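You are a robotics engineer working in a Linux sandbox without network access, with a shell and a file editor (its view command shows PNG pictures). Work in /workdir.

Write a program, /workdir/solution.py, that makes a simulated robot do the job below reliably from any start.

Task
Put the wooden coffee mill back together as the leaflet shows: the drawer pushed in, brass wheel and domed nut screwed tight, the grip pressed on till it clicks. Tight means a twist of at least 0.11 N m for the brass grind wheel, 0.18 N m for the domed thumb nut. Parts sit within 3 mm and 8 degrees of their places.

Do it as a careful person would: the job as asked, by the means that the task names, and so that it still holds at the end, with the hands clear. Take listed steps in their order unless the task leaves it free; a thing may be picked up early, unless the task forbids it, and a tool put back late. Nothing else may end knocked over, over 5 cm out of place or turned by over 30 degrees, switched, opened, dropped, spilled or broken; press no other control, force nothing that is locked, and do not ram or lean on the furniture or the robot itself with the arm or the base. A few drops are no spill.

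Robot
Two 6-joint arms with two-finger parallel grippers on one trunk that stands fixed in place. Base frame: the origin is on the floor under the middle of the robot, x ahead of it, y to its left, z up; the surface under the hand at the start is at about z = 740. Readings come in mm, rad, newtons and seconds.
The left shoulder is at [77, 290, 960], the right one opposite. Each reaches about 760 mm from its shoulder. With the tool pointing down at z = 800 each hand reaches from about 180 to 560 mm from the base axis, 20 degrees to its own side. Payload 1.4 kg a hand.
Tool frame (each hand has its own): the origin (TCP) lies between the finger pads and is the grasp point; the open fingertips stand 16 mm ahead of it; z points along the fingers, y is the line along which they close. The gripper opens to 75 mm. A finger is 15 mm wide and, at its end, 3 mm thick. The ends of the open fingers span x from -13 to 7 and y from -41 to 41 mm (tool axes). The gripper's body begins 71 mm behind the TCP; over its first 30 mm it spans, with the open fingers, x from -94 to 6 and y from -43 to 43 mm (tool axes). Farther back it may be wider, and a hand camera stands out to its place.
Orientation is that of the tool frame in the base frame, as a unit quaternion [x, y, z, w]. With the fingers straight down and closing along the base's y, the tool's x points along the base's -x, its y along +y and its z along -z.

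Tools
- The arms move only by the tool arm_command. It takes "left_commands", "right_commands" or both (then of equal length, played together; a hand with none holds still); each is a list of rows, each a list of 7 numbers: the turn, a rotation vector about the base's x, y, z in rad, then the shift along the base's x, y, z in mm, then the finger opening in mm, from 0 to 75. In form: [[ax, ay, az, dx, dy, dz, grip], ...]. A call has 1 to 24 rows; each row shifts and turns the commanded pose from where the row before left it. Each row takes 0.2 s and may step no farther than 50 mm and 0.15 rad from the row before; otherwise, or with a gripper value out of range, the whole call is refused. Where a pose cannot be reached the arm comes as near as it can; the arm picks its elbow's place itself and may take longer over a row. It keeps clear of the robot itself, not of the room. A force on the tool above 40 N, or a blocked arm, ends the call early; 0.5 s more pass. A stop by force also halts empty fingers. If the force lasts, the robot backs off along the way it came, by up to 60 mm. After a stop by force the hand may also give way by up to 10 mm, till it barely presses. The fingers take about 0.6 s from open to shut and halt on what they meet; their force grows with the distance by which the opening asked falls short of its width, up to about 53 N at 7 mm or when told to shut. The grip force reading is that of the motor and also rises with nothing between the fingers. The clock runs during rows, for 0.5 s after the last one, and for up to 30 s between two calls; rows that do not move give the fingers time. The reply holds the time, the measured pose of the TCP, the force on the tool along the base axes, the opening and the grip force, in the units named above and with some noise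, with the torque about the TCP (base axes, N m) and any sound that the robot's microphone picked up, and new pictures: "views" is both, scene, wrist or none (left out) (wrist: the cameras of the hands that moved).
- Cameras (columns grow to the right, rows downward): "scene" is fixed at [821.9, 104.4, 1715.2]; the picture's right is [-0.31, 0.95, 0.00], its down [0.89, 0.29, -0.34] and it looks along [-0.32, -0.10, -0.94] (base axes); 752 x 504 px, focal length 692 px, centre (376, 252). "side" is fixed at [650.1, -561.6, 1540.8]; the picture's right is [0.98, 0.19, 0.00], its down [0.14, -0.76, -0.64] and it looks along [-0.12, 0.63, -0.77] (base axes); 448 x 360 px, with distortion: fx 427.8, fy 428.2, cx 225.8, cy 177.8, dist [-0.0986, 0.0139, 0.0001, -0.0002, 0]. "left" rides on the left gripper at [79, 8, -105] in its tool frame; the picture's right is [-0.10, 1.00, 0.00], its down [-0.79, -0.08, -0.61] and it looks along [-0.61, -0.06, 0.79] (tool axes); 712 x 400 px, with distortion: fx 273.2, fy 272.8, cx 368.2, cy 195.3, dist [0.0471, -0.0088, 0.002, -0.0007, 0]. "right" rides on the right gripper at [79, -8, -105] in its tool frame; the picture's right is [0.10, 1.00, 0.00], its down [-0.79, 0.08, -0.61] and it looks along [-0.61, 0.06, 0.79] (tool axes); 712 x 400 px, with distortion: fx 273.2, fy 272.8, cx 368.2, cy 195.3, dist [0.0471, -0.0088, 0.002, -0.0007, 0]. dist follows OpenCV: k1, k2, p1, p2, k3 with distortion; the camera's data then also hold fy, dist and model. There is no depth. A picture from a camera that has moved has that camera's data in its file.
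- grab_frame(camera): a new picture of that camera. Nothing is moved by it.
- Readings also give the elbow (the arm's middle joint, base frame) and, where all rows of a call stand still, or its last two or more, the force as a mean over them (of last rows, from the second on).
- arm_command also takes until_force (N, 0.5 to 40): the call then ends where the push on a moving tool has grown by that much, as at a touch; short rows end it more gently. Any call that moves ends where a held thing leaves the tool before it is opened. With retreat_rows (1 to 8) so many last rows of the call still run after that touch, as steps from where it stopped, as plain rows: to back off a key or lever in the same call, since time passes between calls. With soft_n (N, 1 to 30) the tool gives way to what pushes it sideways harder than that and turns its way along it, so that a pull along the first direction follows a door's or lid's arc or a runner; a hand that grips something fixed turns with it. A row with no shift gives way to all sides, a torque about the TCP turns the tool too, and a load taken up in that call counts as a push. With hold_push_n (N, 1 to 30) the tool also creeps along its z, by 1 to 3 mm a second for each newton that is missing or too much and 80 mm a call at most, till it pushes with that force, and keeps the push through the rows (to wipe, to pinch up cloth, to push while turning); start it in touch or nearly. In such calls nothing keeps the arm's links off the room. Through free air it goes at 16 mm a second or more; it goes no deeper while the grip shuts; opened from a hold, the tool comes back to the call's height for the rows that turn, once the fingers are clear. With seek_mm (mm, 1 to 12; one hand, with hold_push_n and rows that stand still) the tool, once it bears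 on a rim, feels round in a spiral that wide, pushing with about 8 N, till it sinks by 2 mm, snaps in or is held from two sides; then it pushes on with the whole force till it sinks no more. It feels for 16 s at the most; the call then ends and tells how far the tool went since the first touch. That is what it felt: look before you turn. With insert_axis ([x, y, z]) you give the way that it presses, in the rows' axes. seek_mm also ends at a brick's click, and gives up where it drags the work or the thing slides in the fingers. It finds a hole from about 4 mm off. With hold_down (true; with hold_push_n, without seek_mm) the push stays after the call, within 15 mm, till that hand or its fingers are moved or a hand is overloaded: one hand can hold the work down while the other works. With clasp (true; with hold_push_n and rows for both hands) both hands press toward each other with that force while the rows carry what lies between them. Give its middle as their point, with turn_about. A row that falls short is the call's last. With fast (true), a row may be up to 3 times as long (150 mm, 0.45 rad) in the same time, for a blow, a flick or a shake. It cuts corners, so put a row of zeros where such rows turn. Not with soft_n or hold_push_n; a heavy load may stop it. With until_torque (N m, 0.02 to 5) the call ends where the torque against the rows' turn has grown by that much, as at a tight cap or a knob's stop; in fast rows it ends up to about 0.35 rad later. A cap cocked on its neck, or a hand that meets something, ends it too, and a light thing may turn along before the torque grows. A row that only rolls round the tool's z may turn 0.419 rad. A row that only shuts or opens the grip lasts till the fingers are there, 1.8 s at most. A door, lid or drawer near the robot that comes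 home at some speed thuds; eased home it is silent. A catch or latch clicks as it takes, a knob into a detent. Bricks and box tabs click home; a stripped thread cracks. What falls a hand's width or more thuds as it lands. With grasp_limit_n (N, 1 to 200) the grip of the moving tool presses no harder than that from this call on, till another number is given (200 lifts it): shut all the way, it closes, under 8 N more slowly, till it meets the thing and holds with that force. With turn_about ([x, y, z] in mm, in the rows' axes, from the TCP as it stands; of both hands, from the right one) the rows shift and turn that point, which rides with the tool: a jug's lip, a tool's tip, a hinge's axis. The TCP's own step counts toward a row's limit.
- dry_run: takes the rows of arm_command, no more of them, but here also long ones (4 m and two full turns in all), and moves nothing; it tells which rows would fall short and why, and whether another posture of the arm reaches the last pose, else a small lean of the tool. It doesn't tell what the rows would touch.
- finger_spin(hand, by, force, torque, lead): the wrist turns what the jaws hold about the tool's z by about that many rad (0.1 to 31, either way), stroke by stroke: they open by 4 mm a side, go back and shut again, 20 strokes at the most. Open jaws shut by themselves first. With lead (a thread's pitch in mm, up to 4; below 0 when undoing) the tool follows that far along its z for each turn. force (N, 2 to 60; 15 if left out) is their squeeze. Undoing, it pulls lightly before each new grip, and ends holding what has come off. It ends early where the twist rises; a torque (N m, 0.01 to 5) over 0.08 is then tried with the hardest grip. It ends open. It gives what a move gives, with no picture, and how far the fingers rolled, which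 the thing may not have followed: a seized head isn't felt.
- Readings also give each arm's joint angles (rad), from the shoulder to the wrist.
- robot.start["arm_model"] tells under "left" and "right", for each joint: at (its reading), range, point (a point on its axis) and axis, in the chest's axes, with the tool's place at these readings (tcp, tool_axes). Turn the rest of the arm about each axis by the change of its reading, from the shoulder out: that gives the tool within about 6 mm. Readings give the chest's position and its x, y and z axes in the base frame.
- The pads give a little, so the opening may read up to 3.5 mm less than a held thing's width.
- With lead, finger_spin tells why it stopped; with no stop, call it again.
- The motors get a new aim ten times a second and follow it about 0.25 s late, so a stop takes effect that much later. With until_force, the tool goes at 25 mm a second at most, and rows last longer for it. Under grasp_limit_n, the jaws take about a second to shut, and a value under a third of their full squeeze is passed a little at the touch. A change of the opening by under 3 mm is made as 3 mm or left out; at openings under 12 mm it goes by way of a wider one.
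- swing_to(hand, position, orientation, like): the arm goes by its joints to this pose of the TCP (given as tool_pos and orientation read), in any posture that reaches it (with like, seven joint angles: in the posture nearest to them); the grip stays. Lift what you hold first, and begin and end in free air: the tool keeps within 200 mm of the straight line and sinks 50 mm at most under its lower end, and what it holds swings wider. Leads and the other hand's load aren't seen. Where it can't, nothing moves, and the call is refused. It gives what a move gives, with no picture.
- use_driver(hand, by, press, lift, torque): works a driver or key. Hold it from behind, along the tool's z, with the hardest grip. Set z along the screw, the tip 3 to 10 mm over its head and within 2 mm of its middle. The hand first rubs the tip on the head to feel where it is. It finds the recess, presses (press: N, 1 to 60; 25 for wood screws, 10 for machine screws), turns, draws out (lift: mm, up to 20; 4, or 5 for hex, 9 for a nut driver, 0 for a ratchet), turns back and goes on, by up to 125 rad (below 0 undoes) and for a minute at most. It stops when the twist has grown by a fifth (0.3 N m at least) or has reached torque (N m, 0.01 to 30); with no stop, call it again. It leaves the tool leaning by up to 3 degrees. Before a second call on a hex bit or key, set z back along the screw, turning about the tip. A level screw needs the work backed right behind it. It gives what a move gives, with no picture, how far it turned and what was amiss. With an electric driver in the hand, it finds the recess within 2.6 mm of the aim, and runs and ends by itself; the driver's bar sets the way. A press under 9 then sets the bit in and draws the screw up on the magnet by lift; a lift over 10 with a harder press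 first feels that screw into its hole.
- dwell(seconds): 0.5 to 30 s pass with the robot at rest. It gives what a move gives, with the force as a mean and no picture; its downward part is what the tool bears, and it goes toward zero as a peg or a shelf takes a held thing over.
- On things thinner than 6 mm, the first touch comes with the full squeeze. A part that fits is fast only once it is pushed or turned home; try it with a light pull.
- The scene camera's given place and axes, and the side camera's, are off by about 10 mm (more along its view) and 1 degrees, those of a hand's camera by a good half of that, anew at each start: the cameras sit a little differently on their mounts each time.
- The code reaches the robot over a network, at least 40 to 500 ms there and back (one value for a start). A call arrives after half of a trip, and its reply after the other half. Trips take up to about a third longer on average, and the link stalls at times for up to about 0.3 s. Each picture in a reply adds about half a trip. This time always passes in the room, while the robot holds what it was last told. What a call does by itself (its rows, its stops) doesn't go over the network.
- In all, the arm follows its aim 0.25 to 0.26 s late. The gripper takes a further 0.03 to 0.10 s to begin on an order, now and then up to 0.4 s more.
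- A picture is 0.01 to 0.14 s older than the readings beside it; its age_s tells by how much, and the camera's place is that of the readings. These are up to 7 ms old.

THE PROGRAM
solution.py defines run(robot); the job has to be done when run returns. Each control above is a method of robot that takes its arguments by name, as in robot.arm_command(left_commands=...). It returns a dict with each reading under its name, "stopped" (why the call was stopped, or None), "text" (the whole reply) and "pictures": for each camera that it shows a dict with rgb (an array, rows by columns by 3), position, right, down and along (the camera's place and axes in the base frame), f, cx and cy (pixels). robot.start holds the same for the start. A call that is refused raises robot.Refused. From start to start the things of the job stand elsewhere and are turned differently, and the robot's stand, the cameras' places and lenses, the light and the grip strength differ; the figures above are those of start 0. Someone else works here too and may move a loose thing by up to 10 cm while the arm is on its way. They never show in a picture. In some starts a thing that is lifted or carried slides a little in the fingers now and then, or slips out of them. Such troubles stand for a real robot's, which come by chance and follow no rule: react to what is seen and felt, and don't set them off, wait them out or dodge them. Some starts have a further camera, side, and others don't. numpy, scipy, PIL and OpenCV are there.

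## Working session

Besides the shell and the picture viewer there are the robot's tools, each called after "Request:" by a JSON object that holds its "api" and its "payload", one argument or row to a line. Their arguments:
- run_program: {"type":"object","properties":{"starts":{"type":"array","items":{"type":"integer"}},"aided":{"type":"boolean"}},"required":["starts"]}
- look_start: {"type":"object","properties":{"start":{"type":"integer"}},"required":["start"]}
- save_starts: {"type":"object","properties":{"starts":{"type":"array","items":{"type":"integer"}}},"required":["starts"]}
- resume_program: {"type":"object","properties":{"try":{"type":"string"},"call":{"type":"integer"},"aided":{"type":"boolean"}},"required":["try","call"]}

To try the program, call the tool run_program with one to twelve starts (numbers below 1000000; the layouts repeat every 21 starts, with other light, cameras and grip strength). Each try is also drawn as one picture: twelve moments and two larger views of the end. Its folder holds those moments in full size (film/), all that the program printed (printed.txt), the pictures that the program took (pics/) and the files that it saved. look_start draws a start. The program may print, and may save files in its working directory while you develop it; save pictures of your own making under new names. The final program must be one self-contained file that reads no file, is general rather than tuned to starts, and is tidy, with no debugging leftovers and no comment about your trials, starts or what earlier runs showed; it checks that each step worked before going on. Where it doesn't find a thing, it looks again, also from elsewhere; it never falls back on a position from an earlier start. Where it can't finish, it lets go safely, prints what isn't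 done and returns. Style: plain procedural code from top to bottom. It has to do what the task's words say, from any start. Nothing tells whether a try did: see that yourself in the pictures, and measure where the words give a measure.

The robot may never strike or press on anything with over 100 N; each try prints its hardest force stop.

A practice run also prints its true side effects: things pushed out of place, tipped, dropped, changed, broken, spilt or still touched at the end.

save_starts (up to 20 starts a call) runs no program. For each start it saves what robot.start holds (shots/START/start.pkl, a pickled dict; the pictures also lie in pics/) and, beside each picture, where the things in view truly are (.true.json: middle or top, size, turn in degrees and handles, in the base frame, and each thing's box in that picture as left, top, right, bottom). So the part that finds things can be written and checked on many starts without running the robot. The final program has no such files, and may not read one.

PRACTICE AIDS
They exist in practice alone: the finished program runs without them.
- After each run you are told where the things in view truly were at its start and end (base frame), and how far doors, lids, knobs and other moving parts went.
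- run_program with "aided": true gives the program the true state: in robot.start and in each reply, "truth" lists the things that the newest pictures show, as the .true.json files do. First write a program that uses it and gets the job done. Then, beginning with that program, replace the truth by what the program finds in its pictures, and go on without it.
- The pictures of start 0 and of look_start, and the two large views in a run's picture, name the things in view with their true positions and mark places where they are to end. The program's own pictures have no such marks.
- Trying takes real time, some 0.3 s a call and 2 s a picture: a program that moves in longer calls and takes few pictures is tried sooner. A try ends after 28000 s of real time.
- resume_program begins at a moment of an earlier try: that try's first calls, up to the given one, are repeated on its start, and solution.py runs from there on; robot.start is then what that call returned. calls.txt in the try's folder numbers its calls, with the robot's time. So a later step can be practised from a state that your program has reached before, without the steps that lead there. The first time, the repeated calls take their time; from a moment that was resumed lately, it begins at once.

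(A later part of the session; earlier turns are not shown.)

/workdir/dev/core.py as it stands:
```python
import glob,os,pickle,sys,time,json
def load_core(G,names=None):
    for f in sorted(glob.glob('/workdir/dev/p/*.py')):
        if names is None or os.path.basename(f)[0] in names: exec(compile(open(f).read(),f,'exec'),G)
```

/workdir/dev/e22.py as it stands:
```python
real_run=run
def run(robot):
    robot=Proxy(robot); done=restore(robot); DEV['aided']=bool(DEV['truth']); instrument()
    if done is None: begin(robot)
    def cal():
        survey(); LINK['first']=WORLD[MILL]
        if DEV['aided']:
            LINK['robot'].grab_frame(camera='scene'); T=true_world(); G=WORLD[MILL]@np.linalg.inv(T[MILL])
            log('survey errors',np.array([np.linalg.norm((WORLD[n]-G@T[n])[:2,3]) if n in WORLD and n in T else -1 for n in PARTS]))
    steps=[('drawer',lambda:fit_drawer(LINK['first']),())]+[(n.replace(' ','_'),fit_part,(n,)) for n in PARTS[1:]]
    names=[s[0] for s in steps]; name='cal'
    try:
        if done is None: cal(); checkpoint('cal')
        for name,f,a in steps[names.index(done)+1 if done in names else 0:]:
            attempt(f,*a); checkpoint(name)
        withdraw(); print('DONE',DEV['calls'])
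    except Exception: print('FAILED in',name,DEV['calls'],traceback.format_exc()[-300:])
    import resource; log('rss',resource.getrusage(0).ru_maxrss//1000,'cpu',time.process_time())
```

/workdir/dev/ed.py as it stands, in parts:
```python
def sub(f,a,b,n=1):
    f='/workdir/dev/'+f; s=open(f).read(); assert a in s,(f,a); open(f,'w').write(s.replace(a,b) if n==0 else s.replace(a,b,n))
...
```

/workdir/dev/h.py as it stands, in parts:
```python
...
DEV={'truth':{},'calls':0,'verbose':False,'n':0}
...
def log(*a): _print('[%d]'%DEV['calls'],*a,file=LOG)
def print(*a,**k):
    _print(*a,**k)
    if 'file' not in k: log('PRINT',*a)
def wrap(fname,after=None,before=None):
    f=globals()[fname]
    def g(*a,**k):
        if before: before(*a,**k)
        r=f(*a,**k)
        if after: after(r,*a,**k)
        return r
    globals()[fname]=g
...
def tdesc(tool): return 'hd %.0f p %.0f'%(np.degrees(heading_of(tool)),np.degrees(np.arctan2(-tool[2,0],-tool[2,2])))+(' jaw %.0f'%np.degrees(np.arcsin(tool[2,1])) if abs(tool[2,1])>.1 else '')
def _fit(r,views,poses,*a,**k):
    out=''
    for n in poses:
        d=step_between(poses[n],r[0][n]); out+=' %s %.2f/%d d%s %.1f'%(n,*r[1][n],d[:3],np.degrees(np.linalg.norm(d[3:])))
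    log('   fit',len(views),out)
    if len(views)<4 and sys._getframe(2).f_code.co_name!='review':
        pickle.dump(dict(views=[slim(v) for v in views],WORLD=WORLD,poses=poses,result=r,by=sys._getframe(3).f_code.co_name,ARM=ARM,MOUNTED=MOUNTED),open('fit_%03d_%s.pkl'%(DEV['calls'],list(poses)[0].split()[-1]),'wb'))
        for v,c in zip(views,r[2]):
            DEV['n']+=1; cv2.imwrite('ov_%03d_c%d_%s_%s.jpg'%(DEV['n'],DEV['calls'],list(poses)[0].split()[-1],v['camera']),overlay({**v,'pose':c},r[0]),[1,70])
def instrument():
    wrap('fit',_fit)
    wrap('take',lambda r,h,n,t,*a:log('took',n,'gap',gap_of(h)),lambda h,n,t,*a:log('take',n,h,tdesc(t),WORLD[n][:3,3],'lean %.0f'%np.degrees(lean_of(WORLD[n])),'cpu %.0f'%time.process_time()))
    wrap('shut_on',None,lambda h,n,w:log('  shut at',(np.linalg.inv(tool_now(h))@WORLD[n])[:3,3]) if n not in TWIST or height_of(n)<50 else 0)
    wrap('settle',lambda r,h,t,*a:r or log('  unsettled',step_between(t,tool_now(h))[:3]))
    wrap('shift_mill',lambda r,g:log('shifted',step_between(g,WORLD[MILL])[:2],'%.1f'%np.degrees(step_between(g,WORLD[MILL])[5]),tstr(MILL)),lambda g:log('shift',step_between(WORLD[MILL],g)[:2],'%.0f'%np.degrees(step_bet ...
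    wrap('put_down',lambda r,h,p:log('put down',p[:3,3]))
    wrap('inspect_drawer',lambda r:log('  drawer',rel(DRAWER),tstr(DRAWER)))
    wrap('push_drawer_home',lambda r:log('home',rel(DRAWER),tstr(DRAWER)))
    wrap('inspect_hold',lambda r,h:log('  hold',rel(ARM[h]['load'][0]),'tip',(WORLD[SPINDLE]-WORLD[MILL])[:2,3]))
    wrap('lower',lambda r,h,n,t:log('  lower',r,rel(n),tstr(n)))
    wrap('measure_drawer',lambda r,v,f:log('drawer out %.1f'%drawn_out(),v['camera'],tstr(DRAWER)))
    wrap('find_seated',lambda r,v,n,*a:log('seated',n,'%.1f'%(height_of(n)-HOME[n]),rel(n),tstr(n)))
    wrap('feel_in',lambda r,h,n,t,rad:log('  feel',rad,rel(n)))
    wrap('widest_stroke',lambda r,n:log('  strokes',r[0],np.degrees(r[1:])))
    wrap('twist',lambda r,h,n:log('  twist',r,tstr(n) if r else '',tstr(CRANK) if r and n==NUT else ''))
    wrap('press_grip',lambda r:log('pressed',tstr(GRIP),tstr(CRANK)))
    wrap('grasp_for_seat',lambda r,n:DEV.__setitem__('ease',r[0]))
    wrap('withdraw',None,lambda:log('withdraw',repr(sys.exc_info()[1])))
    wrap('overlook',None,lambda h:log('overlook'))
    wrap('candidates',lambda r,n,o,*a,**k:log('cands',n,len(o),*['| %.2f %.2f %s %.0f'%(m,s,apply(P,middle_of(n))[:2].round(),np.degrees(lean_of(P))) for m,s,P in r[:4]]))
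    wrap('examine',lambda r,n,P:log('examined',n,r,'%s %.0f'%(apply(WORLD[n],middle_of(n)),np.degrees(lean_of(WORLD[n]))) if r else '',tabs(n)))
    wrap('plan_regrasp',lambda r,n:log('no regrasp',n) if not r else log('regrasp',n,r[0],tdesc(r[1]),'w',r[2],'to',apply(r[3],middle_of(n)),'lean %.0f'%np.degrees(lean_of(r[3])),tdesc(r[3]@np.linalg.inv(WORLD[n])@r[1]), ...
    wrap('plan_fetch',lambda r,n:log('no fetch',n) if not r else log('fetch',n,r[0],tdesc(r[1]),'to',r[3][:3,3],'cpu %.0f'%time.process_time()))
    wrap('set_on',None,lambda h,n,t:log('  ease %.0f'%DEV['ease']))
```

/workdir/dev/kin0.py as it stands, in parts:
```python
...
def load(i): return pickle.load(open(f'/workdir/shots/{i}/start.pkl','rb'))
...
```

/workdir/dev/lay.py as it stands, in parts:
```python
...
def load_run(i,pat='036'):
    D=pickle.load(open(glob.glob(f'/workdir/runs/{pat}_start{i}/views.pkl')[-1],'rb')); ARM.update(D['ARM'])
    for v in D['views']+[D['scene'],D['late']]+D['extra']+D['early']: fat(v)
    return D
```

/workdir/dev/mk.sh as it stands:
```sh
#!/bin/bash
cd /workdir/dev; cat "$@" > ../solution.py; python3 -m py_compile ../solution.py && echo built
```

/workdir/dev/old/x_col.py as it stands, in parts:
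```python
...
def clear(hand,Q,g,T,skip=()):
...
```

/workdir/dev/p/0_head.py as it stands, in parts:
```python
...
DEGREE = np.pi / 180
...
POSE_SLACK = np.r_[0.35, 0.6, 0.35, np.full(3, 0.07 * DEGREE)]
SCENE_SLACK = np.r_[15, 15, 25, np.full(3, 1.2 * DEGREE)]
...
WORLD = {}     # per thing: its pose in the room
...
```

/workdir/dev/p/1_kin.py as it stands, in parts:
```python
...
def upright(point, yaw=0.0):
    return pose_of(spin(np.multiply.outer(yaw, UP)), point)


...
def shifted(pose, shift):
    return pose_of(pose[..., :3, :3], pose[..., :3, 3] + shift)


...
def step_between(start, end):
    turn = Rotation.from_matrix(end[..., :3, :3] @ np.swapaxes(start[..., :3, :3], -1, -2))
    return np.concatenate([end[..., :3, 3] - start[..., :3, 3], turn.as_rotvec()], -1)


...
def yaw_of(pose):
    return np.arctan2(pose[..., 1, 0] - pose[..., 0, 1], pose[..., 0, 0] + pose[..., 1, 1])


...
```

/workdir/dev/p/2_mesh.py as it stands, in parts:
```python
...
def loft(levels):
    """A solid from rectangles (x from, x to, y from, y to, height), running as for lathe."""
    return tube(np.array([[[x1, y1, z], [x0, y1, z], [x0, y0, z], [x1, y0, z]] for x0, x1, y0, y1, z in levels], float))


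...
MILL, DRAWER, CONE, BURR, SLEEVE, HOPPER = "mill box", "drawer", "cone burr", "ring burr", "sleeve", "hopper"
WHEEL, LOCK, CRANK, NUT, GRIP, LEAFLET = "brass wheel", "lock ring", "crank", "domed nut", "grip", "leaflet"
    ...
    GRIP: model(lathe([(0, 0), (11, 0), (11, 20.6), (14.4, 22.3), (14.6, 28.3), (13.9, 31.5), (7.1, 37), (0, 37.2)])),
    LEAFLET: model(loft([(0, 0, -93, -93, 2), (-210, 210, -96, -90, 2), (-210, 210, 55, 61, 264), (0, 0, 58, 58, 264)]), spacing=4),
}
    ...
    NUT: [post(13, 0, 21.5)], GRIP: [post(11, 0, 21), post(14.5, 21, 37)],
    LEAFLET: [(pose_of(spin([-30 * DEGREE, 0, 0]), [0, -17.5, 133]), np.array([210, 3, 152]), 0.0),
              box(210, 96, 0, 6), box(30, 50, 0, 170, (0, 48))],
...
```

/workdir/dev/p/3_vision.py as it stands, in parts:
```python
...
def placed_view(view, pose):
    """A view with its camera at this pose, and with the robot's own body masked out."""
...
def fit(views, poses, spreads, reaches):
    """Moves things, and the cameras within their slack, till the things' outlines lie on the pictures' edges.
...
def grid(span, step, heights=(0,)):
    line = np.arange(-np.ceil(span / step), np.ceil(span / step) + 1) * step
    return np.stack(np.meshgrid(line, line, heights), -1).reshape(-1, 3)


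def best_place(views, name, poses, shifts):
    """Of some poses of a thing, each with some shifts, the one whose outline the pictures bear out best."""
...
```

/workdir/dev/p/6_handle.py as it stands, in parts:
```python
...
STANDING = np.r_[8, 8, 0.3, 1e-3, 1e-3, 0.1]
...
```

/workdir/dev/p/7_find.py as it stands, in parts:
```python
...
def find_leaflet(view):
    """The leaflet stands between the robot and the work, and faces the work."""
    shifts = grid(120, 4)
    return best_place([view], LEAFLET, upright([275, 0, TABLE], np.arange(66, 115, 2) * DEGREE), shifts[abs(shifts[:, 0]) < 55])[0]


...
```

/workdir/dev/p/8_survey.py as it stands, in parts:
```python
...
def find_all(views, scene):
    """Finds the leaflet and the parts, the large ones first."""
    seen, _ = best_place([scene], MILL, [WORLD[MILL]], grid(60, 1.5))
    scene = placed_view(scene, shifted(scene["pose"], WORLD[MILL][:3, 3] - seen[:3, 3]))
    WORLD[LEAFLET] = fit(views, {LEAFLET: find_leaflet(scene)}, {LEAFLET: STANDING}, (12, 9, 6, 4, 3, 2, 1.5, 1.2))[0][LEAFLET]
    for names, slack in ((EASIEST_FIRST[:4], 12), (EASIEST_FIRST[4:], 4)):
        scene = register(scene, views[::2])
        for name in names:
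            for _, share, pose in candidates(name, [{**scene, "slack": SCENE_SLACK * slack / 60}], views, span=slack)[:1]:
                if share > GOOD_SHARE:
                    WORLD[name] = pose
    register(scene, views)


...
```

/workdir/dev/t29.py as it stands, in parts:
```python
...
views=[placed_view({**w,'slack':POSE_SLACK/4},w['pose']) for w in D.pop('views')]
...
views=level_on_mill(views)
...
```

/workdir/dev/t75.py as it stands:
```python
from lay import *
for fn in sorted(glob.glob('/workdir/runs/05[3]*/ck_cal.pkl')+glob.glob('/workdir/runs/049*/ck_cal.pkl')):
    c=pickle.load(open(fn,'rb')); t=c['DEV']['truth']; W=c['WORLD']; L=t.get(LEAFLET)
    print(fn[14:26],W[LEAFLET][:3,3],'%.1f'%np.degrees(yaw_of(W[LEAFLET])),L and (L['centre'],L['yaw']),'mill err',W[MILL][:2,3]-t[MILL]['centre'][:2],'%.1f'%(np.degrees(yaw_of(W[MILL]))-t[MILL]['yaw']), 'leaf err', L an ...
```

```bash
cd /workdir/dev; cat p/9_act.py
```

```text
# ---------------------------------------------------------------- taking and putting down

def refit(views, spreads, reaches=REACHES, least=LEAST_SHARE):
    """Updates the poses of some things from pictures, if enough of each outline is found; returns whether it was."""
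    poses, quality, _ = fit(views, {name: WORLD[name] for name in spreads}, spreads, reaches)
    if min(share for share, _ in quality.values()) < least:
        return False
    for name, pose in poses.items():
        note_pose(name, pose)
    return True


def confirm(views, name):
    """Makes sure by pictures that a thing rests on the table, within a finger's width of where it should."""
    known = resting(name, WORLD[name])
    turns = np.zeros(1) if spins_freely(name, known) else np.arange(-21, 22, 3) * DEGREE
    searched, _ = best_place(views, name, swung(known, apply(known, middle_of(name)), turns), grid(10.5, 1.5))
    (stayed, (stayed_share, _)), (moved, (moved_share, _)) = (
        [result[name] for result in fit(views, {name: pose}, {name: NEARBY}, REACHES)[:2]] for pose in (known, searched))
    pose, share = (moved, moved_share) if moved_share > stayed_share + 0.12 else (stayed, stayed_share)
    if share < (LEAST_SHARE if name == MILL else FAIR_SHARE if lean_of(known) > 0.3 else GOOD_SHARE):
        if name != MILL:
            forget(name)
        raise Trouble(f"the {name} is not where it was")
    note_seen(views, name, pose)


def look_at(hand, name):
    """Confirms a part below the hand, from higher up if something hides it."""
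    views = [look(hand)]
    if len(seen_edges(views[0], name, WORLD[name], WORLD)) < 0.6 * len(seen_edges(views[0], name, WORLD[name], {})):
        low = tool_now(hand)
        glide(hand, shifted(low, 50 * UP), rest=2)
        views.append(look(hand))
        glide(hand, low)
    confirm(views, name)


def width_for(name, tool):
    return RIM_WIDTH if name == DRAWER and -tool[2, 2] < np.cos(STEEPEST) else WIDTH[name]


def shut_on(hand, name, width):
    send(hand, [], 0, rest=2, grasp_limit_n=200)
    if not max(width - 6, 3) < gap_of(hand) < width + 2 + 35 * abs(tool_now(hand)[2, 1]):
        raise Trouble(f"the fingers have missed the {name}")


def take(hand, name, tool, width, back=UP):
    """Picks a part off the table, after a close look at it; the hand comes to it from some way back."""
    hold = np.linalg.inv(tool) @ WORLD[name]
    travel(hand, shifted(tool, 40 * back), opening=width + 14, rest=2)
    look_at(hand, name)
    tool = WORLD[name] @ np.linalg.inv(hold)
    if room_for(hand, tool, hand_balls(width + 14), solids_but(name)) < -3.5:
        raise Trouble(f"the {name} cannot be taken that way")
    glide(hand, shifted(tool, 4 * back), 10)
    glide(hand, tool, 3)
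    if not settle(hand, tool, 1.0, 1.0, 4) and np.linalg.norm(step_between(tool_now(hand), tool)[:3]) > 4:
        raise Trouble(f"the fingers do not get down to the {name}")
    shut_on(hand, name, width)
    ARM[hand].update(load=(name, np.linalg.inv(tool_now(hand)) @ WORLD[name]), held=min(gap_of(hand), width), origin=WORLD[name])
    glide(hand, shifted(tool, 40 * UP), 12)


def let_go(hand, away):
    """Opens the fingers and draws them away from what they held."""
    ARM[hand]["load"] = None
    send(hand, [], max(gap_of(hand), ARM[hand]["held"]) + 12)
    glide(hand, shifted(tool_now(hand), away), 14)


def put_down(hand, pose):
    """Puts the held part on the table."""
    name = ARM[hand]["load"][0]
    travel(hand, tool_for(hand, shifted(pose, 40 * UP)), 20)
    glide(hand, tool_for(hand, shifted(pose, 7 * UP)), 8)
    glide(hand, tool_for(hand, shifted(pose, -1.5 * UP)), 3)
    let_go(hand, 40 * (UP if name == DRAWER else -tool_now(hand)[:3, 2]))
    look_at(hand, name)


def is_handy(name):
    """Whether a part stands so that it can be taken in the usual way and, once the drawer is in, be set on."""
    if DRAWER in MOUNTED:
        return can_take(name) and grasp_for_seat(name)[0] > 0
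    return can_take(name, MILL, SPINDLE)


def clear_round(name):
    """Moves the nearest other part away from one that no hand can take."""
    middle = apply(WORLD[name], middle_of(name))
    gaps = {other: distance_to(solids_of(other, WORLD[other]), middle) for other in loose_things() if other != name}
    near = [other for other in sorted(gaps, key=gaps.get) if gaps[other] < 110 and is_handy(other)]
    if not near:
        raise Trouble(f"no hand can take the {name} as it lies")
    move_aside(near[0], np.r_[middle, 130][None])


def stand_up(name):
    """Brings a part that has fallen over, or lies out of reach, to stand at a handy place."""
    for _ in range(7):
        if is_handy(name):
            return
        move = plan_regrasp(name) or plan_fetch(name)
        if move:
            hand, tool, width, pose = move
            take(hand, name, tool, width, -tool[:3, 2])
            put_down(hand, pose)
            park(hand)
        else:
            clear_round(name)
    raise Trouble(f"the {name} does not come to stand")


def move_aside(name, needed):
    stand_up(name)
    hand, tool, pose = free_spot(name, needed)
    take(hand, name, tool, width_for(name, tool))
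    put_down(hand, pose)
    park(hand)


def mill_is_at(goal):
    move = step_between(WORLD[MILL], goal)
    return np.hypot(*move[:2]) < 6 and abs(move[5]) < 3 * DEGREE


def shift_mill(goal):
    """Takes the mill by its collar and slides it to a new pose, so gently that the drawer is not shaken out."""
    choices, flat, solids = [], PITCHES > 46 * DEGREE, solids_but(MILL, *MOUNTED)
    tools = np.array([grasp_pose(MILL, pose, HEADINGS[flat], PITCHES[flat]) for pose in (WORLD[MILL], goal)])
    for hand in SIDE:
        room = np.min([room_for(hand, shifted(tools, lift * UP), hand_balls(72), solids, False) for lift in (0, 30)], axis=(0, 1))
        bends = (link_joints(hand, tools)[..., 4:] ** 2).sum((0, 2))
        merit = np.minimum(room, 25) - 8 * bends + 75 * tools[0, :, 2, 0] - 1000 * (room < 3)
        choices.append((merit.max(), hand, tools[0, merit.argmax()]))
    merit, hand, tool = max(choices, key=lambda choice: choice[0])
    if merit < -500:
        raise Trouble("no hand can slide the mill")
    hold = np.linalg.inv(tool) @ WORLD[MILL]
    travel(hand, shifted(tool, 25 * UP - 45 * level(heading_of(tool))), opening=75, rest=2)
    confirm([look(hand)], MILL)
    tool = WORLD[MILL] @ np.linalg.inv(hold)
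    glide(hand, shifted(tool, 12 * UP))
    glide(hand, tool, 3)
    settle(hand, tool, 1.0, 0.8, 4)
    shut_on(hand, MILL, WIDTH[MILL])
    for _ in range(3):
        hold = np.linalg.inv(tool_now(hand)) @ WORLD[MILL]
        if mill_is_at(goal) or room_for(hand, goal @ np.linalg.inv(hold), hand_balls(72), solids) < 3:
            break
        move = step_between(WORLD[MILL], goal) * [1, 1, 0, 0, 0, 55]
        drag = move / np.linalg.norm(move) * [5, 5, 0, 0, 0, 0.33]
        follow(hand, between(tool_now(hand), goal @ np.linalg.inv(hold)), 1.5, push=drag + np.r_[4 * UP, 0, 0, 0])
        glide(hand, tool_now(hand), rest=2)
        note_pose(MILL, tool_now(hand) @ hold)
        confirm([look(hand)], MILL)
    glide(hand, shifted(tool_now(hand), 12 * UP), 5, opening=75)
    glide(hand, shifted(tool_now(hand), 18 * UP - 45 * level(heading_of(tool_now(hand)))), rest=2)
    confirm([look(hand)], MILL)
    park(hand)


# ---------------------------------------------------------------- the drawer

def drawn_out():
    return (np.linalg.inv(WORLD[DRAWER]) @ drawer_pose(WORLD[MILL], 0))[1, 3]


def inspect_drawer():
    """Finds from the side and from above where the mill is, and the drawer in the fingers; returns whether it did."""
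    views = [look("right"), {**look("scene"), "slack": SCENE_SLACK / 6}]
    if not refit(views, {MILL: NEARBY, DRAWER: IN_HAND}):
        return False
    ARM["right"]["load"] = DRAWER, np.linalg.inv(tool_now("right")) @ WORLD[DRAWER]
    return True


def insert_drawer():
    """Takes the drawer with the right hand, rests its back on the mill's foot and slides it half way in."""
    pitches = PITCHES[PITCHES[:, 0] < STEEPEST, 0]
    tools = np.array([grasp_pose(DRAWER, drawer_pose(WORLD[MILL], out, lift), 0, pitches) for out, lift in DRAWER_WAY])
    room = room_for("right", tools, hand_balls(WIDTH[DRAWER] + 12), solids_but(DRAWER), False).min(0)
    ease = np.minimum(ease_of("right", DRAWER, WORLD[DRAWER])[:len(pitches), 0], 100 + 3 * np.minimum(room, 12) - 1000 * (room < 0))
    if ease.max() < 0:
        raise Trouble("there is no room to put the drawer in")
    take("right", DRAWER, grasp_pose(DRAWER, WORLD[DRAWER], 0, pitches[ease.argmax()]), WIDTH[DRAWER])
    travel("right", tool_for("right", drawer_pose(WORLD[MILL], 98, 35)), 20)
    # The wrist yields so that a push swings the drawer's back outward: it finds the slot best from the near side.
    for aside in (-1, -2.5, -4, 0.5):
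        glide("right", tool_for("right", drawer_pose(WORLD[MILL], 98, 12)), 6, rest=2)
        if not inspect_drawer():
            raise Trouble("the drawer and its slot are not seen")
        slot = WORLD[MILL] @ upright([aside, 0, 0])
        settle("right", tool_for("right", drawer_pose(slot, 91, 6)), 1.5, 2.0, 2)
        settle("right", tool_for("right", drawer_pose(slot, 89, 2)), 0.8, 1.2, 4)
        for out in (78, 62, 46):
            glide("right", tool_for("right", drawer_pose(slot if out > 70 else WORLD[MILL], out, 2)), 4)
            if drawn_out() > out + 7:
                break
        if inspect_drawer() and drawn_out() < 54:
            let_go("right", 32 * UP)
            MOUNTED.append(DRAWER)
            return
        glide("right", tool_for("right", drawer_pose(WORLD[MILL], 96, 3)), 6)
    raise Trouble("the drawer does not go into its slot")


def measure_drawer(view, farthest):
    """Finds in a picture how far the drawer stands out of the mill."""
    confirm([view], MILL)
    drawer, _ = best_place([view], DRAWER, [drawer_pose(WORLD[MILL], 0)], np.arange(0, farthest, 0.5)[:, None] * -WORLD[MILL][:3, 1])
    level_spread = np.r_[2.5, 2.5, 0.1, 1e-3, 1e-3, 0.02]
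    poses = fit([view], {MILL: WORLD[MILL], DRAWER: drawer}, {MILL: level_spread, DRAWER: level_spread}, (4, 3, 2, 1.5, 1.2, 1))[0]
    WORLD[DRAWER] = drawer_pose(WORLD[MILL], (np.linalg.inv(poses[DRAWER]) @ drawer_pose(poses[MILL], 0))[1, 3])


def push_drawer_home():
    """Pushes the knob with the back of a finger till the drawer is flush."""
    for beyond in (8, 13, 18):
        room, tool = knob_push(WORLD[MILL], solids_but(DRAWER))
        if room < -3:
            raise Trouble("there is no room to push the drawer home")
        outward = -WORLD[MILL][:3, 1]
        start = shifted(tool, (drawn_out() + 9) * outward)
        travel("right", shifted(start, 30 * UP), opening=0, grasp_limit_n=10)
        glide("right", start, 6)
        settle("right", start, 1.5, 2.0, 3)
        glide("right", shifted(tool, -beyond * outward), 4)
        glide("right", shifted(tool, 14 * outward), 6)
        glide("right", shifted(tool, 14 * outward + 30 * UP), 10, rest=2)
        measure_drawer(look("right"), 55)
        if drawn_out() < FLUSH:
            return
    raise Trouble("the drawer does not go home")


# ---------------------------------------------------------------- setting parts on

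def both_views(hand):
    """Pictures of both hand cameras, in the frame of this hand."""
    return [look(hand), {**look(OTHER[hand]), "slack": 3 * POSE_SLACK}]


def likeliest(views, name, starts, spread):
    """Fits a thing from where it should be and from further starts, and takes the pose that the pictures bear out best."""
    known, choices = WORLD[name], []
    for start in [known, *starts]:
        poses, quality, _ = fit(views, {name: start}, {name: spread}, (3, 2, 1.5, 1.2))
        choices.append((quality[name][0] - 0.012 * np.linalg.norm(step_between(known, poses[name])[:3]), poses[name]))
    WORLD[name] = max(choices, key=lambda choice: choice[0])[1]


def likely_holds(views, name):
    """Poses of a held part that the pictures suggest. The jaws keep it near their middle, but it may have slid along them."""
    ahead = upright(np.zeros(3), heading_of(views[0]["tool"]))
    ways = WORLD[name] @ upright(np.zeros(3), np.arange(-6, 7, 3) * DEGREE if name == CRANK else np.zeros(1))
    cells = [apply(ahead, grid(1, 1, np.arange(-9, 5, 1.5)) + [along, aside, 0])
             for along in range(-9, 10, 3) for aside in (-1.5, 1.5)]
    return [pose for pose, _ in sorted((best_place(views, name, ways, cell) for cell in cells), key=lambda start: -start[1])[:9]]


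def aligned_on_mill(views):
    """Finds the mill in the pictures of both hands; returns their views, held fast where they agree on it."""
    starts, fits = (WORLD[MILL], best_place(views[:1], MILL, [WORLD[MILL]], grid(6, 1.5))[0]), []
    for start in starts:
        poses, quality, cameras = fit(views, {MILL: start}, {MILL: NEARBY}, REACHES[:3] + REACHES)
        fits.append((quality[MILL][0], poses[MILL], cameras))
    share, pose, cameras = max(fits, key=lambda result: result[0])
    if share < LEAST_SHARE:
        raise Trouble("the mill is not where it was")
    note_pose(MILL, pose)
    return [placed_view({**view, "slack": POSE_SLACK / 10}, camera) for view, camera in zip(views, cameras)]


def inspect_hold(hand):
    """Finds, with both hand cameras, how the held part sits in the fingers and where its seat is."""
    name = ARM[hand]["load"][0]
    views, axle = aligned_on_mill(both_views(hand)), axle_for(name)
    likeliest(views, name, likely_holds(views, name), IN_HAND)
    if not refit(views, {name: IN_HAND}, (2, 1.5, 1.2), FAIR_SHARE):
        raise Trouble(f"the {name} is not seen in the fingers")
    ARM[hand]["load"] = name, np.linalg.inv(tool_now(hand)) @ WORLD[name]
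    if height_of(name) > tip_for(name):
        likeliest(views, axle, shifted(WORLD[axle], grid(2.4, 1.2)[::2]), NEARBY * [1, 1, 0.3, 1, 1, 1])


def feel_in(hand, name, turn, radius):
    """Moves a part that has caught on an edge round in a circle, with a light push."""
    tool, share = tool_for(hand, seat_pose(name, height_of(name) - 8, turn)), np.linspace(0, 1, 40)
    widths = radius * np.minimum(1, 5 * np.minimum(share, 1 - share))
    follow(hand, shifted(tool, widths[:, None] * level(3 * np.pi * share)), 2.5)


def lower(hand, name, turn):
    """Lets the held part down over the spindle or the pin, as far as it goes; returns whether it is set on."""
    tip, floor = tip_for(name), SET_ON[name]
    heights = np.r_[tip + 1.5, np.arange(tip - 6, floor, -10), floor - 2]
    for height in heights[heights < height_of(name)]:
        glide(hand, tool_for(hand, seat_pose(name, height, turn)), 4)
        for radius in (2.5, 4, 5.5):
            if height_of(name) > height + 4.5:
                feel_in(hand, name, turn, radius)
        if height_of(name) > height + 4.5 or off_axis(name) > 4.5:
            return False
    return height_of(name) < floor + 3


def lift_off(hand, name, over):
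    """Lifts the held part straight up, till it is over the tip of the spindle or the pin."""
    glide(hand, shifted(tool_now(hand), max(tip_for(name) + over - height_of(name), 1) * UP), 6)


def set_on(hand, name, turn):
    """Carries the held part to the mill and sets it on, with the other hand's camera watching."""
    tip = tip_for(name)
    travel(hand, tool_for(hand, seat_pose(name, tip + 28, turn)), 20)
    glide(hand, tool_for(hand, seat_pose(name, tip + 13, turn)), 6)
    watch(OTHER[hand], seat_pose(name, tip - 15)[:3, 3], tip - 15 - HOME[name], heading_of(tool_now(hand)))
    for _ in range(5):
        inspect_hold(hand)
        if off_axis(name) > 7:
            lift_off(hand, name, 8)
        if height_of(name) > tip + 1:
            settle(hand, tool_for(hand, seat_pose(name, tip + 7, turn)), 1.0, 2.0, 3)
        if lower(hand, name, turn):
            return
        glide(hand, shifted(tool_now(hand), 9 * UP), 4)
    raise Trouble(f"the {name} does not go on")


def rise_from(hand, name):
    """Lets go of a part on the mill, lifts the fingers over the spindle and looks how the part sits."""
    let_go(hand, max(WORLD[MILL][2, 3] + 205 - apply(tool_now(hand), CORNER)[2], 28) * UP)
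    find_seated(both_views(hand), name)


def find_seated(views, name, least=LEAST_SHARE):
    """Finds how high a part sits on the spindle or the pin, and how it is turned."""
    refit(views, {MILL: NEARBY})
    pose = seat_pose(name, HOME[name], turn_of(name))
    if name == CRANK:
        pose = best_turn(views, CRANK, pose if NUT in MOUNTED else pose @ CRANK_DROOP)
    highest = max(height_of(name), SET_ON[name]) + 4
    WORLD[name] = best_place(views, name, [pose], np.arange(-2, highest - HOME[name])[:, None] * UP)[0]
    if not refit(views, {MILL: NEARBY, name: np.r_[0.7, 0.7, 2, DEGREE, DEGREE, 3 * DEGREE]}, (4, 3, 2, 1.5, 1.2), least):
        forget(name)
        raise Trouble(f"the {name} is not seen on the mill")
    note_seen(views, name, WORLD[name])


def leave_on(hand, name, turn):
    """Lets go of a part that is set on; takes it again if it has caught on an edge or, not being round, points the wrong way."""
    MOUNTED.append(name)
    for tries_left in (2, 1, 0):
        tool = tool_now(hand)
        rise_from(hand, name)
        miss, caught = wrapped(turn - turn_of(name)) * (name not in ROUND), height_of(name) > SET_ON[name] + CAUGHT
        if not tries_left or not caught and abs(miss) < 2.2 * DEGREE:
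            return
        glide(hand, shifted(tool, 6 * UP), 10)
        glide(hand, tool, 3)
        shut_on(hand, name, WIDTH[name])
        ARM[hand]["load"] = name, np.linalg.inv(tool_now(hand)) @ WORLD[name]
        tool = swung(tool_now(hand), WORLD[SPINDLE][:3, 3], miss)
        glide(hand, tool, 3)
        settle(hand, tool, 2.0, 3.0, 2)
        if caught:
            lower(hand, name, turn_of(name))


def look_at_seat(name):
    """Looks from two sides whether a part is on the mill, and how it sits there."""
    for hand in SIDE:
        watch(hand, seat_pose(name, HOME[name] + 25)[:3, 3], 25, 45 * DEGREE * SIDE[hand])
    WORLD.setdefault(name, seat_pose(name, tip_for(name)))
    if name not in MOUNTED:
        MOUNTED.append(name)
    find_seated(both_views("right"), name, 0.5)
    for hand in SIDE:
        park(hand)


# ---------------------------------------------------------------- screwing and pressing

def stroke(name, headings, pitch):
    """Tool poses round a part on the spindle, from one heading in the room to another."""
    return grasp_pose(name, seat_pose(name, height_of(name) + 1), np.linspace(*headings, 30) - yaw_of(WORLD[MILL]), pitch)


def widest_stroke(name):
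    """The hand that best turns a part on the spindle, its pitch and the two headings between which it does."""
    seat, choices = seat_pose(name, HOME[name] + 1), []
    for hand in SIDE:
        cramped = range_left(hand, link_joints(hand, grasp_pose(name, seat, HEADINGS, PITCHES))) < 0.15
        easy = ease_of(hand, name, seat, (0, 12, 45)) - 1000 * cramped
        for steps in range(8, 22):
            span = np.min([np.roll(easy, step, axis=1) for step in range(steps + 1)], axis=0) - 100 * abs(PITCHES - 0.6) + 4 * steps
            row, column = np.unravel_index(span.argmax(), span.shape)
            first = wrapped(HEADINGS[row, column] + yaw_of(WORLD[MILL]))
            choices.append((span.max(), hand, PITCHES[row, column], first, first - steps * HEADINGS[0, 1]))
    if max(choices)[0] < 0:
        raise Trouble(f"no hand has room to turn the {name}")
    return max(choices)[1:]


def twist(hand, name):
    """Turns the gripped part slowly with the hardest grip; returns whether its twist stopped the hand."""
    shut_on(hand, name, WIDTH[name])
    aims = [swung(ARM[hand]["aim"], WORLD[SPINDLE][:3, 3], -step * DEGREE) for step in range(1, 21)]
    return "torque" in str(send(hand, aims, until_torque=TWIST[name]))


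def start_thread(hand):
    """Gives the held part its first turn on the thread, with a light push."""
    park(OTHER[hand])
    turning = np.array([swung(tool_now(hand), WORLD[SPINDLE][:3, 3], angle) for angle in np.linspace(0, -65 * DEGREE, 20)])
    follow(hand, turning, push=np.r_[-2 * UP, 0, 0, 0])
    ARM[hand]["load"] = None


def screw_down(name):
    """Runs a part down its thread with a grip that slips, and tightens it till it has stopped the hand twice in a row."""
    hand, pitch, first, last = widest_stroke(name)
    park(OTHER[hand])
    travel(hand, shifted(stroke(name, (first, last), pitch)[15], 42 * UP), opening=WIDTH[name] + 12, rest=2)
    find_seated([look(hand)], name)
    glide(hand, stroke(name, (first, last), pitch)[15], 8)
    stops = 0
    for _ in range(50):
        follow(hand, stroke(name, (heading_of(tool_now(hand)), first), pitch), opening=WIDTH[name] + 12)
        near = height_of(name) < HOME[name] + 1.5
        end = first - 20 * DEGREE if stops else last + 22 * DEGREE * near
        follow(hand, stroke(name, (first, end), pitch), opening=0, grasp_limit_n=9)
        if gap_of(hand) < WIDTH[name] - 6:
            raise Trouble(f"the fingers have slid off the {name}")
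        stops = stops + 1 if near and twist(hand, name) else 0
        if stops == 2:
            break
        WORLD[name] = seat_pose(name, max(height_of(name) - THREAD_PITCH[name] * (first - end) / (2 * np.pi), HOME[name]))
    rise_from(hand, name)
    if stops < 2:
        raise Trouble(f"the {name} does not get tight")
    if name == NUT:
        find_seated(both_views(hand) + [look("scene")], CRANK, 0)


def press_grip():
    """Presses on the grip with shut fingers, harder and harder, till it clicks."""
    top = WORLD[GRIP][:3, 3] * [1, 1, 0] + (WORLD[MILL][2, 3] + HOME[GRIP] + GRIP_HEIGHT + 2) * UP
    tools, choices = tool_pose(top, HEADINGS, PITCHES - 15 * DEGREE) @ upright(-CORNER), []
    for hand in SIDE:
        links, pressing = link_joints(hand, tools), aims_for(hand, tools, np.r_[-30 * UP, 0, 0, 0])
        room = room_for(hand, tools, hand_balls(0), solids_but(GRIP), False)
        left = np.minimum(range_left(hand, links), np.minimum(pressing - JOINT_LOW, JOINT_HIGH - pressing).min(-1))
        merit = np.minimum(room, 15) + 100 * np.minimum(left, 0.25) - 40 * PITCHES - 30 * links[..., 4] ** 2 - 1000 * (room < 3)
        choices.append((merit.max(), hand, tools[np.unravel_index(merit.argmax(), merit.shape)]))
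    _, hand, tool = max(choices, key=lambda choice: choice[0])
    park(OTHER[hand])
    travel(hand, shifted(tool, 25 * UP), opening=0, grasp_limit_n=10)
    glide(hand, shifted(tool, 5 * UP), 5)
    settle(hand, shifted(tool, 4 * UP), 0.8, 1.5, 3)
    glide(hand, tool, 3)
    LINK["heard"] = ""
    for force in (4, 9, 13, 16, 18, 20, 22, 24, 0):
        if not (force and clicked()):
            aims = np.linspace(unchain(hand, ARM[hand]["aim"]), aims_for(hand, tool, np.r_[-force * UP, 0, 0, 0]), 12)
            send(hand, paced(hand, aims, 6 if force else 15), rest=2)
    glide(hand, shifted(tool, 25 * UP), rest=2)
    if not clicked():
        raise Trouble("the grip does not click")
    find_seated(both_views(hand), GRIP)


def clicked():
    return "snap" in LINK["heard"] or "click" in LINK["heard"]
```

```bash
cd /workdir/dev; cat lay.py; cat ed.py; ls /workdir/runs | tail -30; ls /workdir/runs/036*/views.pkl; python3 t75.py
```

```text
from core import *; load_core(globals())
import kin0
np.set_printoptions(precision=1,suppress=True,linewidth=170)
NAMES={'table mill box':MILL,'grounds tray':DRAWER,'cone burr':CONE,'ring burr':BURR,'white sleeve':SLEEVE,'green hopper':HOPPER,'brass grind wheel':WHEEL,'red lock ring':LOCK,'black crank':CRANK,'domed thumb nut':NUT,'wooden crank grip':GRIP,'leaflet':LEAFLET}
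ORIGIN={CRANK:[-38,0,0],DRAWER:[0,-23.6,0]}
def true_world(T):
    return {NAMES[n]:upright([*t['centre'][:2],TABLE],np.radians(t['yaw']))@upright(ORIGIN.get(NAMES[n],[0,0,0])) for n,t in T.items() if n in NAMES}
def setup(i):
    WORLD.clear(); WORLD.update(true_world(kin0.truth(i))); r={}; WORLD[SPINDLE]=WORLD[MILL]; MOUNTED[:]=[SPINDLE]; WORLD.setdefault(LEAFLET,upright([272,WORLD[MILL][1,3]+7,TABLE],np.pi/2))
    for f in glob.glob(f'/workdir/runs/0[13]*_start{i}/ck_cal.pkl'): L=pickle.load(open(f,'rb'))['WORLD'][LEAFLET]; WORLD[LEAFLET]=upright([*L[:2,3],TABLE],yaw_of(L))
    for h in SIDE:
        e=USUAL_ERRORS.copy(); aim=tool_pose([400,430*SIDE[h],1000],0,.2)
        ARM[h]=dict(errors=e,base=base_of(h,e),fingers=np.eye(4),aim=aim,load=None,opening=75,mount=pose_of(np.eye(3),[79,8*SIDE[h],-105]))
        r[h+'_orientation']=Rotation.from_matrix(aim[:3,:3]).as_quat(); r[h+'_tool_pos']=aim[:3,3]; r[h+'_finger_gap']=75
    LINK['reading']=r
def fat(v): v['image']=cv2.GaussianBlur(v['rgb'],(0,0),0.6); return v
def load_run(i,pat='036'):
    D=pickle.load(open(glob.glob(f'/workdir/runs/{pat}_start{i}/views.pkl')[-1],'rb')); ARM.update(D['ARM'])
    for v in D['views']+[D['scene'],D['late']]+D['extra']+D['early']: fat(v)
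    return D
def sub(f,a,b,n=1):
    f='/workdir/dev/'+f; s=open(f).read(); assert a in s,(f,a); open(f,'w').write(s.replace(a,b) if n==0 else s.replace(a,b,n))
def span(f,a,b,new):
    f='/workdir/dev/'+f; s=open(f).read(); i=s.index(a); j=s.index(b,i) if b else len(s); open(f,'w').write(s[:i]+new+s[j:])
047_start12
047_start15
047_start2
047_start3
047_start4
047_start5
047_start7
047_start9
048_start3
049_start11
049_start14
049_start16
049_start17
049_start18
049_start19
049_start2
049_start4
049_start7
050_start18
052_start18
053_start21
053_start22
053_start24
053_start26
053_start27
053_start29
053_start30
053_start31
053_start34
053_start39
/workdir/runs/036_start0/views.pkl
/workdir/runs/036_start11/views.pkl
/workdir/runs/036_start13/views.pkl
/workdir/runs/036_start15/views.pkl
/workdir/runs/036_start18/views.pkl
/workdir/runs/036_start2/views.pkl
/workdir/runs/036_start3/views.pkl
/workdir/runs/036_start4/views.pkl
/workdir/runs/036_start5/views.pkl
/workdir/runs/036_start6/views.pkl
/workdir/runs/036_start9/views.pkl
049_start11/ [278.5 -23.5 743.6] 88.2 ([282.0, -24.0, 873.0], 88.0) mill err [-3.7  1.4] 0.0 leaf err [-3.5  0.5]
049_start14/ [256.  -11.6 743.4] 90.0 ([261.0, -10.0, 873.0], 90.0) mill err [-6.  -1.7] -0.4 leaf err [-5.  -1.6]
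049_start16/ [259.5   0.2 743.4] 89.3 ([266.0, 1.0, 873.0], 89.0) mill err [-6.4 -0.5] 0.1 leaf err [-6.5 -0.8]
049_start17/ [267.4  14.2 743.9] 90.0 ([262.0, 14.0, 873.0], 90.0) mill err [5.3 3.9] 0.2 leaf err [5.4 0.2]
049_start18/ [268.8 -12.1 742.5] 89.9 ([261.0, -10.0, 873.0], 90.0) mill err [ 7.8 -1.9] -0.4 leaf err [ 7.8 -2.1]
049_start19/ [264.1  -6.4 742. ] 89.9 ([261.0, -10.0, 873.0], 90.0) mill err [2.4 2.5] 0.3 leaf err [3.1 3.6]
049_start2/c [258.9  -9.1 743. ] 90.4 ([261.0, -10.0, 873.0], 90.0) mill err [-2.2  1.8] 0.6 leaf err [-2.1  0.9]
049_start4/c [280.   -4.7 742.8] 89.8 ([267.0, -3.0, 873.0], 90.0) mill err [12.7 -3.8] -0.1 leaf err [13.  -1.7]
049_start7/c [267.7   2.9 743.6] 91.8 ([269.0, 3.0, 873.0], 91.0) mill err [-1.7  0.5] 0.0 leaf err [-1.3 -0.1]
053_start21/ [271.6  65.4 743.5] 77.6 ([271.0, 70.0, 873.0], 78.0) mill err [ 0.1 -6.2] -0.3 leaf err [ 0.6 -4.6]
053_start22/ [263.7   2.1 743.5] 88.2 ([269.0, 2.0, 873.0], 88.0) mill err [-5.3  0.4] 0.5 leaf err [-5.3  0.1]
053_start24/ [262.9   9.5 742.9] 89.2 ([270.0, 9.0, 873.0], 89.0) mill err [-7.3  1.1] -0.2 leaf err [-7.1  0.5]
053_start26/ [270.3   6.9 742.4] 93.1 ([275.0, 5.0, 873.0], 93.0) mill err [-5.  2.] 0.1 leaf err [-4.7  1.9]
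053_start27/ [275.8 -10.7 743.4] 89.6 ([275.0, -13.0, 873.0], 89.0) mill err [0.9 1.7] 0.1 leaf err [0.8 2.3]
053_start29/ [296.3 -11.9 743.4] 92.7 ([285.0, -13.0, 873.0], 92.0) mill err [11.7  4.1] 0.8 leaf err [11.3  1.1]
053_start30/ [273.6 -34.6 738.4] 87.6 ([278.0, -26.0, 873.0], 87.0) mill err [ 0.7 -2.8] 0.1 leaf err [-4.4 -8.6]
053_start31/ [272.2  -8.5 743.1] 89.6 ([286.0, -4.0, 873.0], 90.0) mill err [-13.1  -5.5] -0.5 leaf err [-13.8  -4.5]
053_start34/ [257.8  -4.  743.1] 90.7 ([261.0, -10.0, 873.0], 90.0) mill err [-3.6  8.1] 0.6 leaf err [-3.2  6. ]
053_start39/ [269.5 -11.8 743.1] 90.0 ([261.0, -10.0, 873.0], 90.0) mill err [ 8.3 -1.1] -0.5 leaf err [ 8.5 -1.8]
```

```bash
cd /workdir/dev; cat > x.py <<'E'
from ed import *
sub('p/2_mesh.py',"loft([(0, 0, -93, -93, 2), (-210, 210, -96, -90, 2), (-210, 210, 55, 61, 264), (0, 0, 58, 58, 264)])","loft([(0, 0, -93, -93, 5), (-210, 210, -96, -90, 5), (-210, 210, 55, 61, 267), (0, 0, 58, 58, 267)])")
sub('p/2_mesh.py',"[0, -17.5, 133]","[0, -17.5, 136]")
E
python3 x.py
cat > t77.py <<'E'
from lay import *
import time
for i in (0,2,3,4,5,6,9,11,13,15,18):
    D=load_run(i); 
    if i==0: print(D.keys())
    W=pickle.load(open(f'/workdir/runs/036_start{i}/ck_cal.pkl','rb'))['WORLD'] if os.path.exists(f'/workdir/runs/036_start{i}/ck_cal.pkl') else D.get('WORLD')
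    WORLD.clear(); WORLD[MILL]=W[MILL]; views=D['views']; scene=D['scene']
    seen,_=best_place([scene],MILL,[WORLD[MILL]],grid(60,1.5))
    scene=placed_view(scene,shifted(scene['pose'],WORLD[MILL][:3,3]-seen[:3,3]))
    L=find_leaflet(scene); t=time.time()
    p,q,_=fit(views,{LEAFLET:L},{LEAFLET:STANDING},(12,9,6,4,3,2,1.5,1.2)); t1=time.time()-t
    t=time.time(); B,s=best_place(views[::2],LEAFLET,L@upright(np.zeros(3),np.arange(-2,3)*DEGREE),grid(15,1.5)); t2=time.time()-t
    p2,q2,_=fit(views,{LEAFLET:B},{LEAFLET:STANDING},(4,3,2,1.5,1.2))
    f=lambda P:'%s %.1f'%(P[:3,3],np.degrees(yaw_of(P)))
    print(i,'scene',f(L),'| fit',f(p[LEAFLET]),'%.2f %d'%q[LEAFLET],'| search',f(B),'%.2f'%s,'|',f(p2[LEAFLET]),'%.2f'%q2[LEAFLET][0],'%.1f %.1f'%(t1,t2))
E
python3 t77.py
```

```text
dict_keys(['views', 'scene', 'late', 'extra', 'early', 'truth', 'ARM', 'mill'])Traceback (most recent call last):
  File "/workdir/dev/t77.py", line 11, in <module>
    p,q,_=fit(views,{LEAFLET:L},{LEAFLET:STANDING},(12,9,6,4,3,2,1.5,1.2)); t1=time.time()-t
          ~~~^^^^^^^^^^^^^^^^^^^^^^^^^^^^^^^^^^^^^^^^^^^^^^^^^^^^^^^^^^^^^
  File "/workdir/dev/p/3_vision.py", line 167, in fit
    + [view["slack"] for view in views]) ** 2
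       ~~~~^^^^^^^^^
KeyError: 'slack'
```

```bash
cd /workdir/dev; cat t5[0-9].py | grep -n "load_run" ; grep -l load_run t*.py; python3 - <<'E'
from lay import *
D=load_run(0); print(D['views'][0].keys(), D['scene'].keys(), D['late'].keys(), D['mill'])
E
cat t36.py | head -30
```

```text
t18.py
t19.py
t24.py
t25.py
t26.py
t27.py
t28.py
t29.py
t30.py
t77.py
dict_keys(['camera', 'rgb', 'lens', 'dist', 'arms', 'joints', 'lag', 'gap', 'pose', 'free', 'fingers', 'tool', 'image']) dict_keys(['camera', 'rgb', 'lens', 'dist', 'arms', 'pose', 'free', 'fingers', 'image']) dict_keys(['camera', 'rgb', 'lens', 'dist', 'arms', 'pose', 'free', 'fingers', 'image']) [[ -0.2  -1.    0.  503. ]
 [  1.   -0.2   0.  -16. ]
 [  0.    0.    1.  740. ]
 [  0.    0.    0.    1. ]]
from lay import *
import time
for i in range(20):
    setup(i); t=time.time()
    try:
        g,needed,way=plan_drawer(); m=step_between(WORLD[MILL],g); note_pose(MILL,g)
        rs=[knob_push(g@upright([0,0,0],a*DEGREE),solids_but(DRAWER,MILL,SPINDLE,*way)+solids_of(MILL,g@upright([0,0,0],a*DEGREE)))[0] for a in (0,4)]
        print(i,m[:2],'%.0f'%np.degrees(m[5]),way,np.array(rs),'%.0fs'%(time.time()-t))
    except Trouble as e: print(i,e)
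```

```bash
cd /workdir/dev; cat > t77.py <<'E'
from lay import *
import time
for i in (0,2,3,4,5,6,9,11,13,15,18):
    D=load_run(i); 
    WORLD.clear(); WORLD[MILL]=D['mill']; views=[{**v,'slack':POSE_SLACK/4} for v in D['views']]; scene={**D['scene'],'slack':SCENE_SLACK}
    seen,_=best_place([scene],MILL,[WORLD[MILL]],grid(60,1.5))
    scene=placed_view(scene,shifted(scene['pose'],WORLD[MILL][:3,3]-seen[:3,3]))
    L=find_leaflet(scene); t=time.time()
    p,q,_=fit(views,{LEAFLET:L},{LEAFLET:STANDING},(12,9,6,4,3,2,1.5,1.2)); t1=time.time()-t
    t=time.time(); B,s=best_place(views[::2],LEAFLET,L@upright(np.zeros(3),np.arange(-2,3)*DEGREE),grid(15,1.5)); t2=time.time()-t
    p2,q2,_=fit(views,{LEAFLET:B},{LEAFLET:STANDING},(4,3,2,1.5,1.2))
    f=lambda P:'%s %.1f'%(P[:3,3],np.degrees(yaw_of(P)))
    print(i,'scene',f(L),'| fit',f(p[LEAFLET]),'%.2f %d'%q[LEAFLET],'| search',f(B),'%.2f'%s,'|',f(p2[LEAFLET]),'%.2f'%q2[LEAFLET][0],'%.1f %.1f'%(t1,t2))
E
python3 t77.py
```

```text
0 scene [267.  72. 740.] 76.0 | fit [270.2  74.2 738.4] 77.1 0.76 3729 | search [271.5  72.  740. ] 78.0 0.76 | [271.4  72.4 740.5] 77.8 0.85 0.4 0.6
2 scene [263. -12. 740.] 92.0 | fit [261.5  -9.7 740.6] 90.6 0.79 4147 | search [261.5 -12.  740. ] 90.0 0.72 | [261.4 -11.3 740.7] 90.3 0.78 0.5 0.6
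3 scene [275.   8. 740.] 88.0 | fit [270.7   8.  740.8] 89.1 0.81 3674 | search [270.5   8.  740. ] 89.0 0.72 | [270.4   8.2 740.5] 89.2 0.86 0.5 0.6
4 scene [267.   0. 740.] 90.0 | fit [267.4  -0.3 740.2] 89.8 0.86 3465 | search [267.   0. 740.] 90.0 0.71 | [267.4  -0.4 740.3] 89.8 0.85 0.4 0.6
5 scene [279.   8. 740.] 94.0 | fit [275.3   9.  740.7] 93.7 0.75 3714 | search [276.   5. 740.] 93.0 0.70 | [275.6   4.1 740.3] 93.4 0.81 0.4 0.7
6 scene [279. -12. 740.] 90.0 | fit [275.2 -11.3 740.9] 89.5 0.77 3850 | search [274.5 -13.5 740. ] 89.0 0.71 | [274.9 -13.2 740.4] 89.3 0.82 0.4 0.6
9 scene [283.  -8. 740.] 86.0 | fit [278.8 -12.9 740.5] 86.5 0.71 3626 | search [278.5 -23.  740. ] 86.0 0.71 | [278.2 -23.4 740.5] 86.2 0.88 0.4 0.6
11 scene [283. -20. 740.] 86.0 | fit [281.9 -23.4 739.3] 87.7 0.70 3928 | search [281.5 -26.  740. ] 88.0 0.71 | [282.  -25.5 740.5] 88.1 0.81 0.4 0.6
13 scene [259. -12. 740.] 90.0 | fit [261.3 -11.9 740. ] 90.5 0.84 3732 | search [260.5 -12.  740. ] 91.0 0.74 | [261.4 -11.1 740.2] 90.7 0.81 0.4 0.6
15 scene [263.  -8. 740.] 90.0 | fit [261.7  -9.5 740.3] 90.1 0.82 3688 | search [261.5  -9.5 740. ] 90.0 0.76 | [261.7  -9.7 740.3] 90.1 0.81 0.4 0.7
18 scene [259. -12. 740.] 90.0 | fit [261.1 -11.2 739.8] 90.1 0.76 4025 | search [260.5 -12.  740. ] 90.0 0.73 | [261.1 -11.9 740.2] 90.1 0.81 0.4 0.6
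```

```bash
cd /workdir/dev; cat > x.py <<'E'
from ed import *
sub('p/8_survey.py',"""    WORLD[LEAFLET] = fit(views, {LEAFLET: find_leaflet(scene)}, {LEAFLET: STANDING}, (12, 9, 6, 4, 3, 2, 1.5, 1.2))[0][LEAFLET]
""","""    leaflet, _ = best_place(views[::2], LEAFLET, find_leaflet(scene) @ upright(np.zeros(3), np.arange(-3, 4) * DEGREE), grid(24, 1.5))
    WORLD[LEAFLET] = fit(views, {LEAFLET: leaflet}, {LEAFLET: STANDING}, (4, 3, 2, 1.5, 1.2))[0][LEAFLET]
""")
sub('h.py',"""def _fit(r,views,poses,*a,**k):
    out=''""","""def _fit(r,views,poses,*a,**k):
    if sys._getframe(2).f_code.co_name=='likeliest': return
    out=''""")
sub('h.py',"""    wrap('fit',_fit)
""","""    wrap('fit',_fit)
    wrap('likeliest',lambda r,v,n,*a:log('   likeliest',n,step_between(DEV['was'],WORLD[n])[:3]),lambda v,n,*a:DEV.__setitem__('was',WORLD[n]))
""")
E
python3 x.py; ./mk.sh p/*.py h.py e22.py
```

```text
built
```

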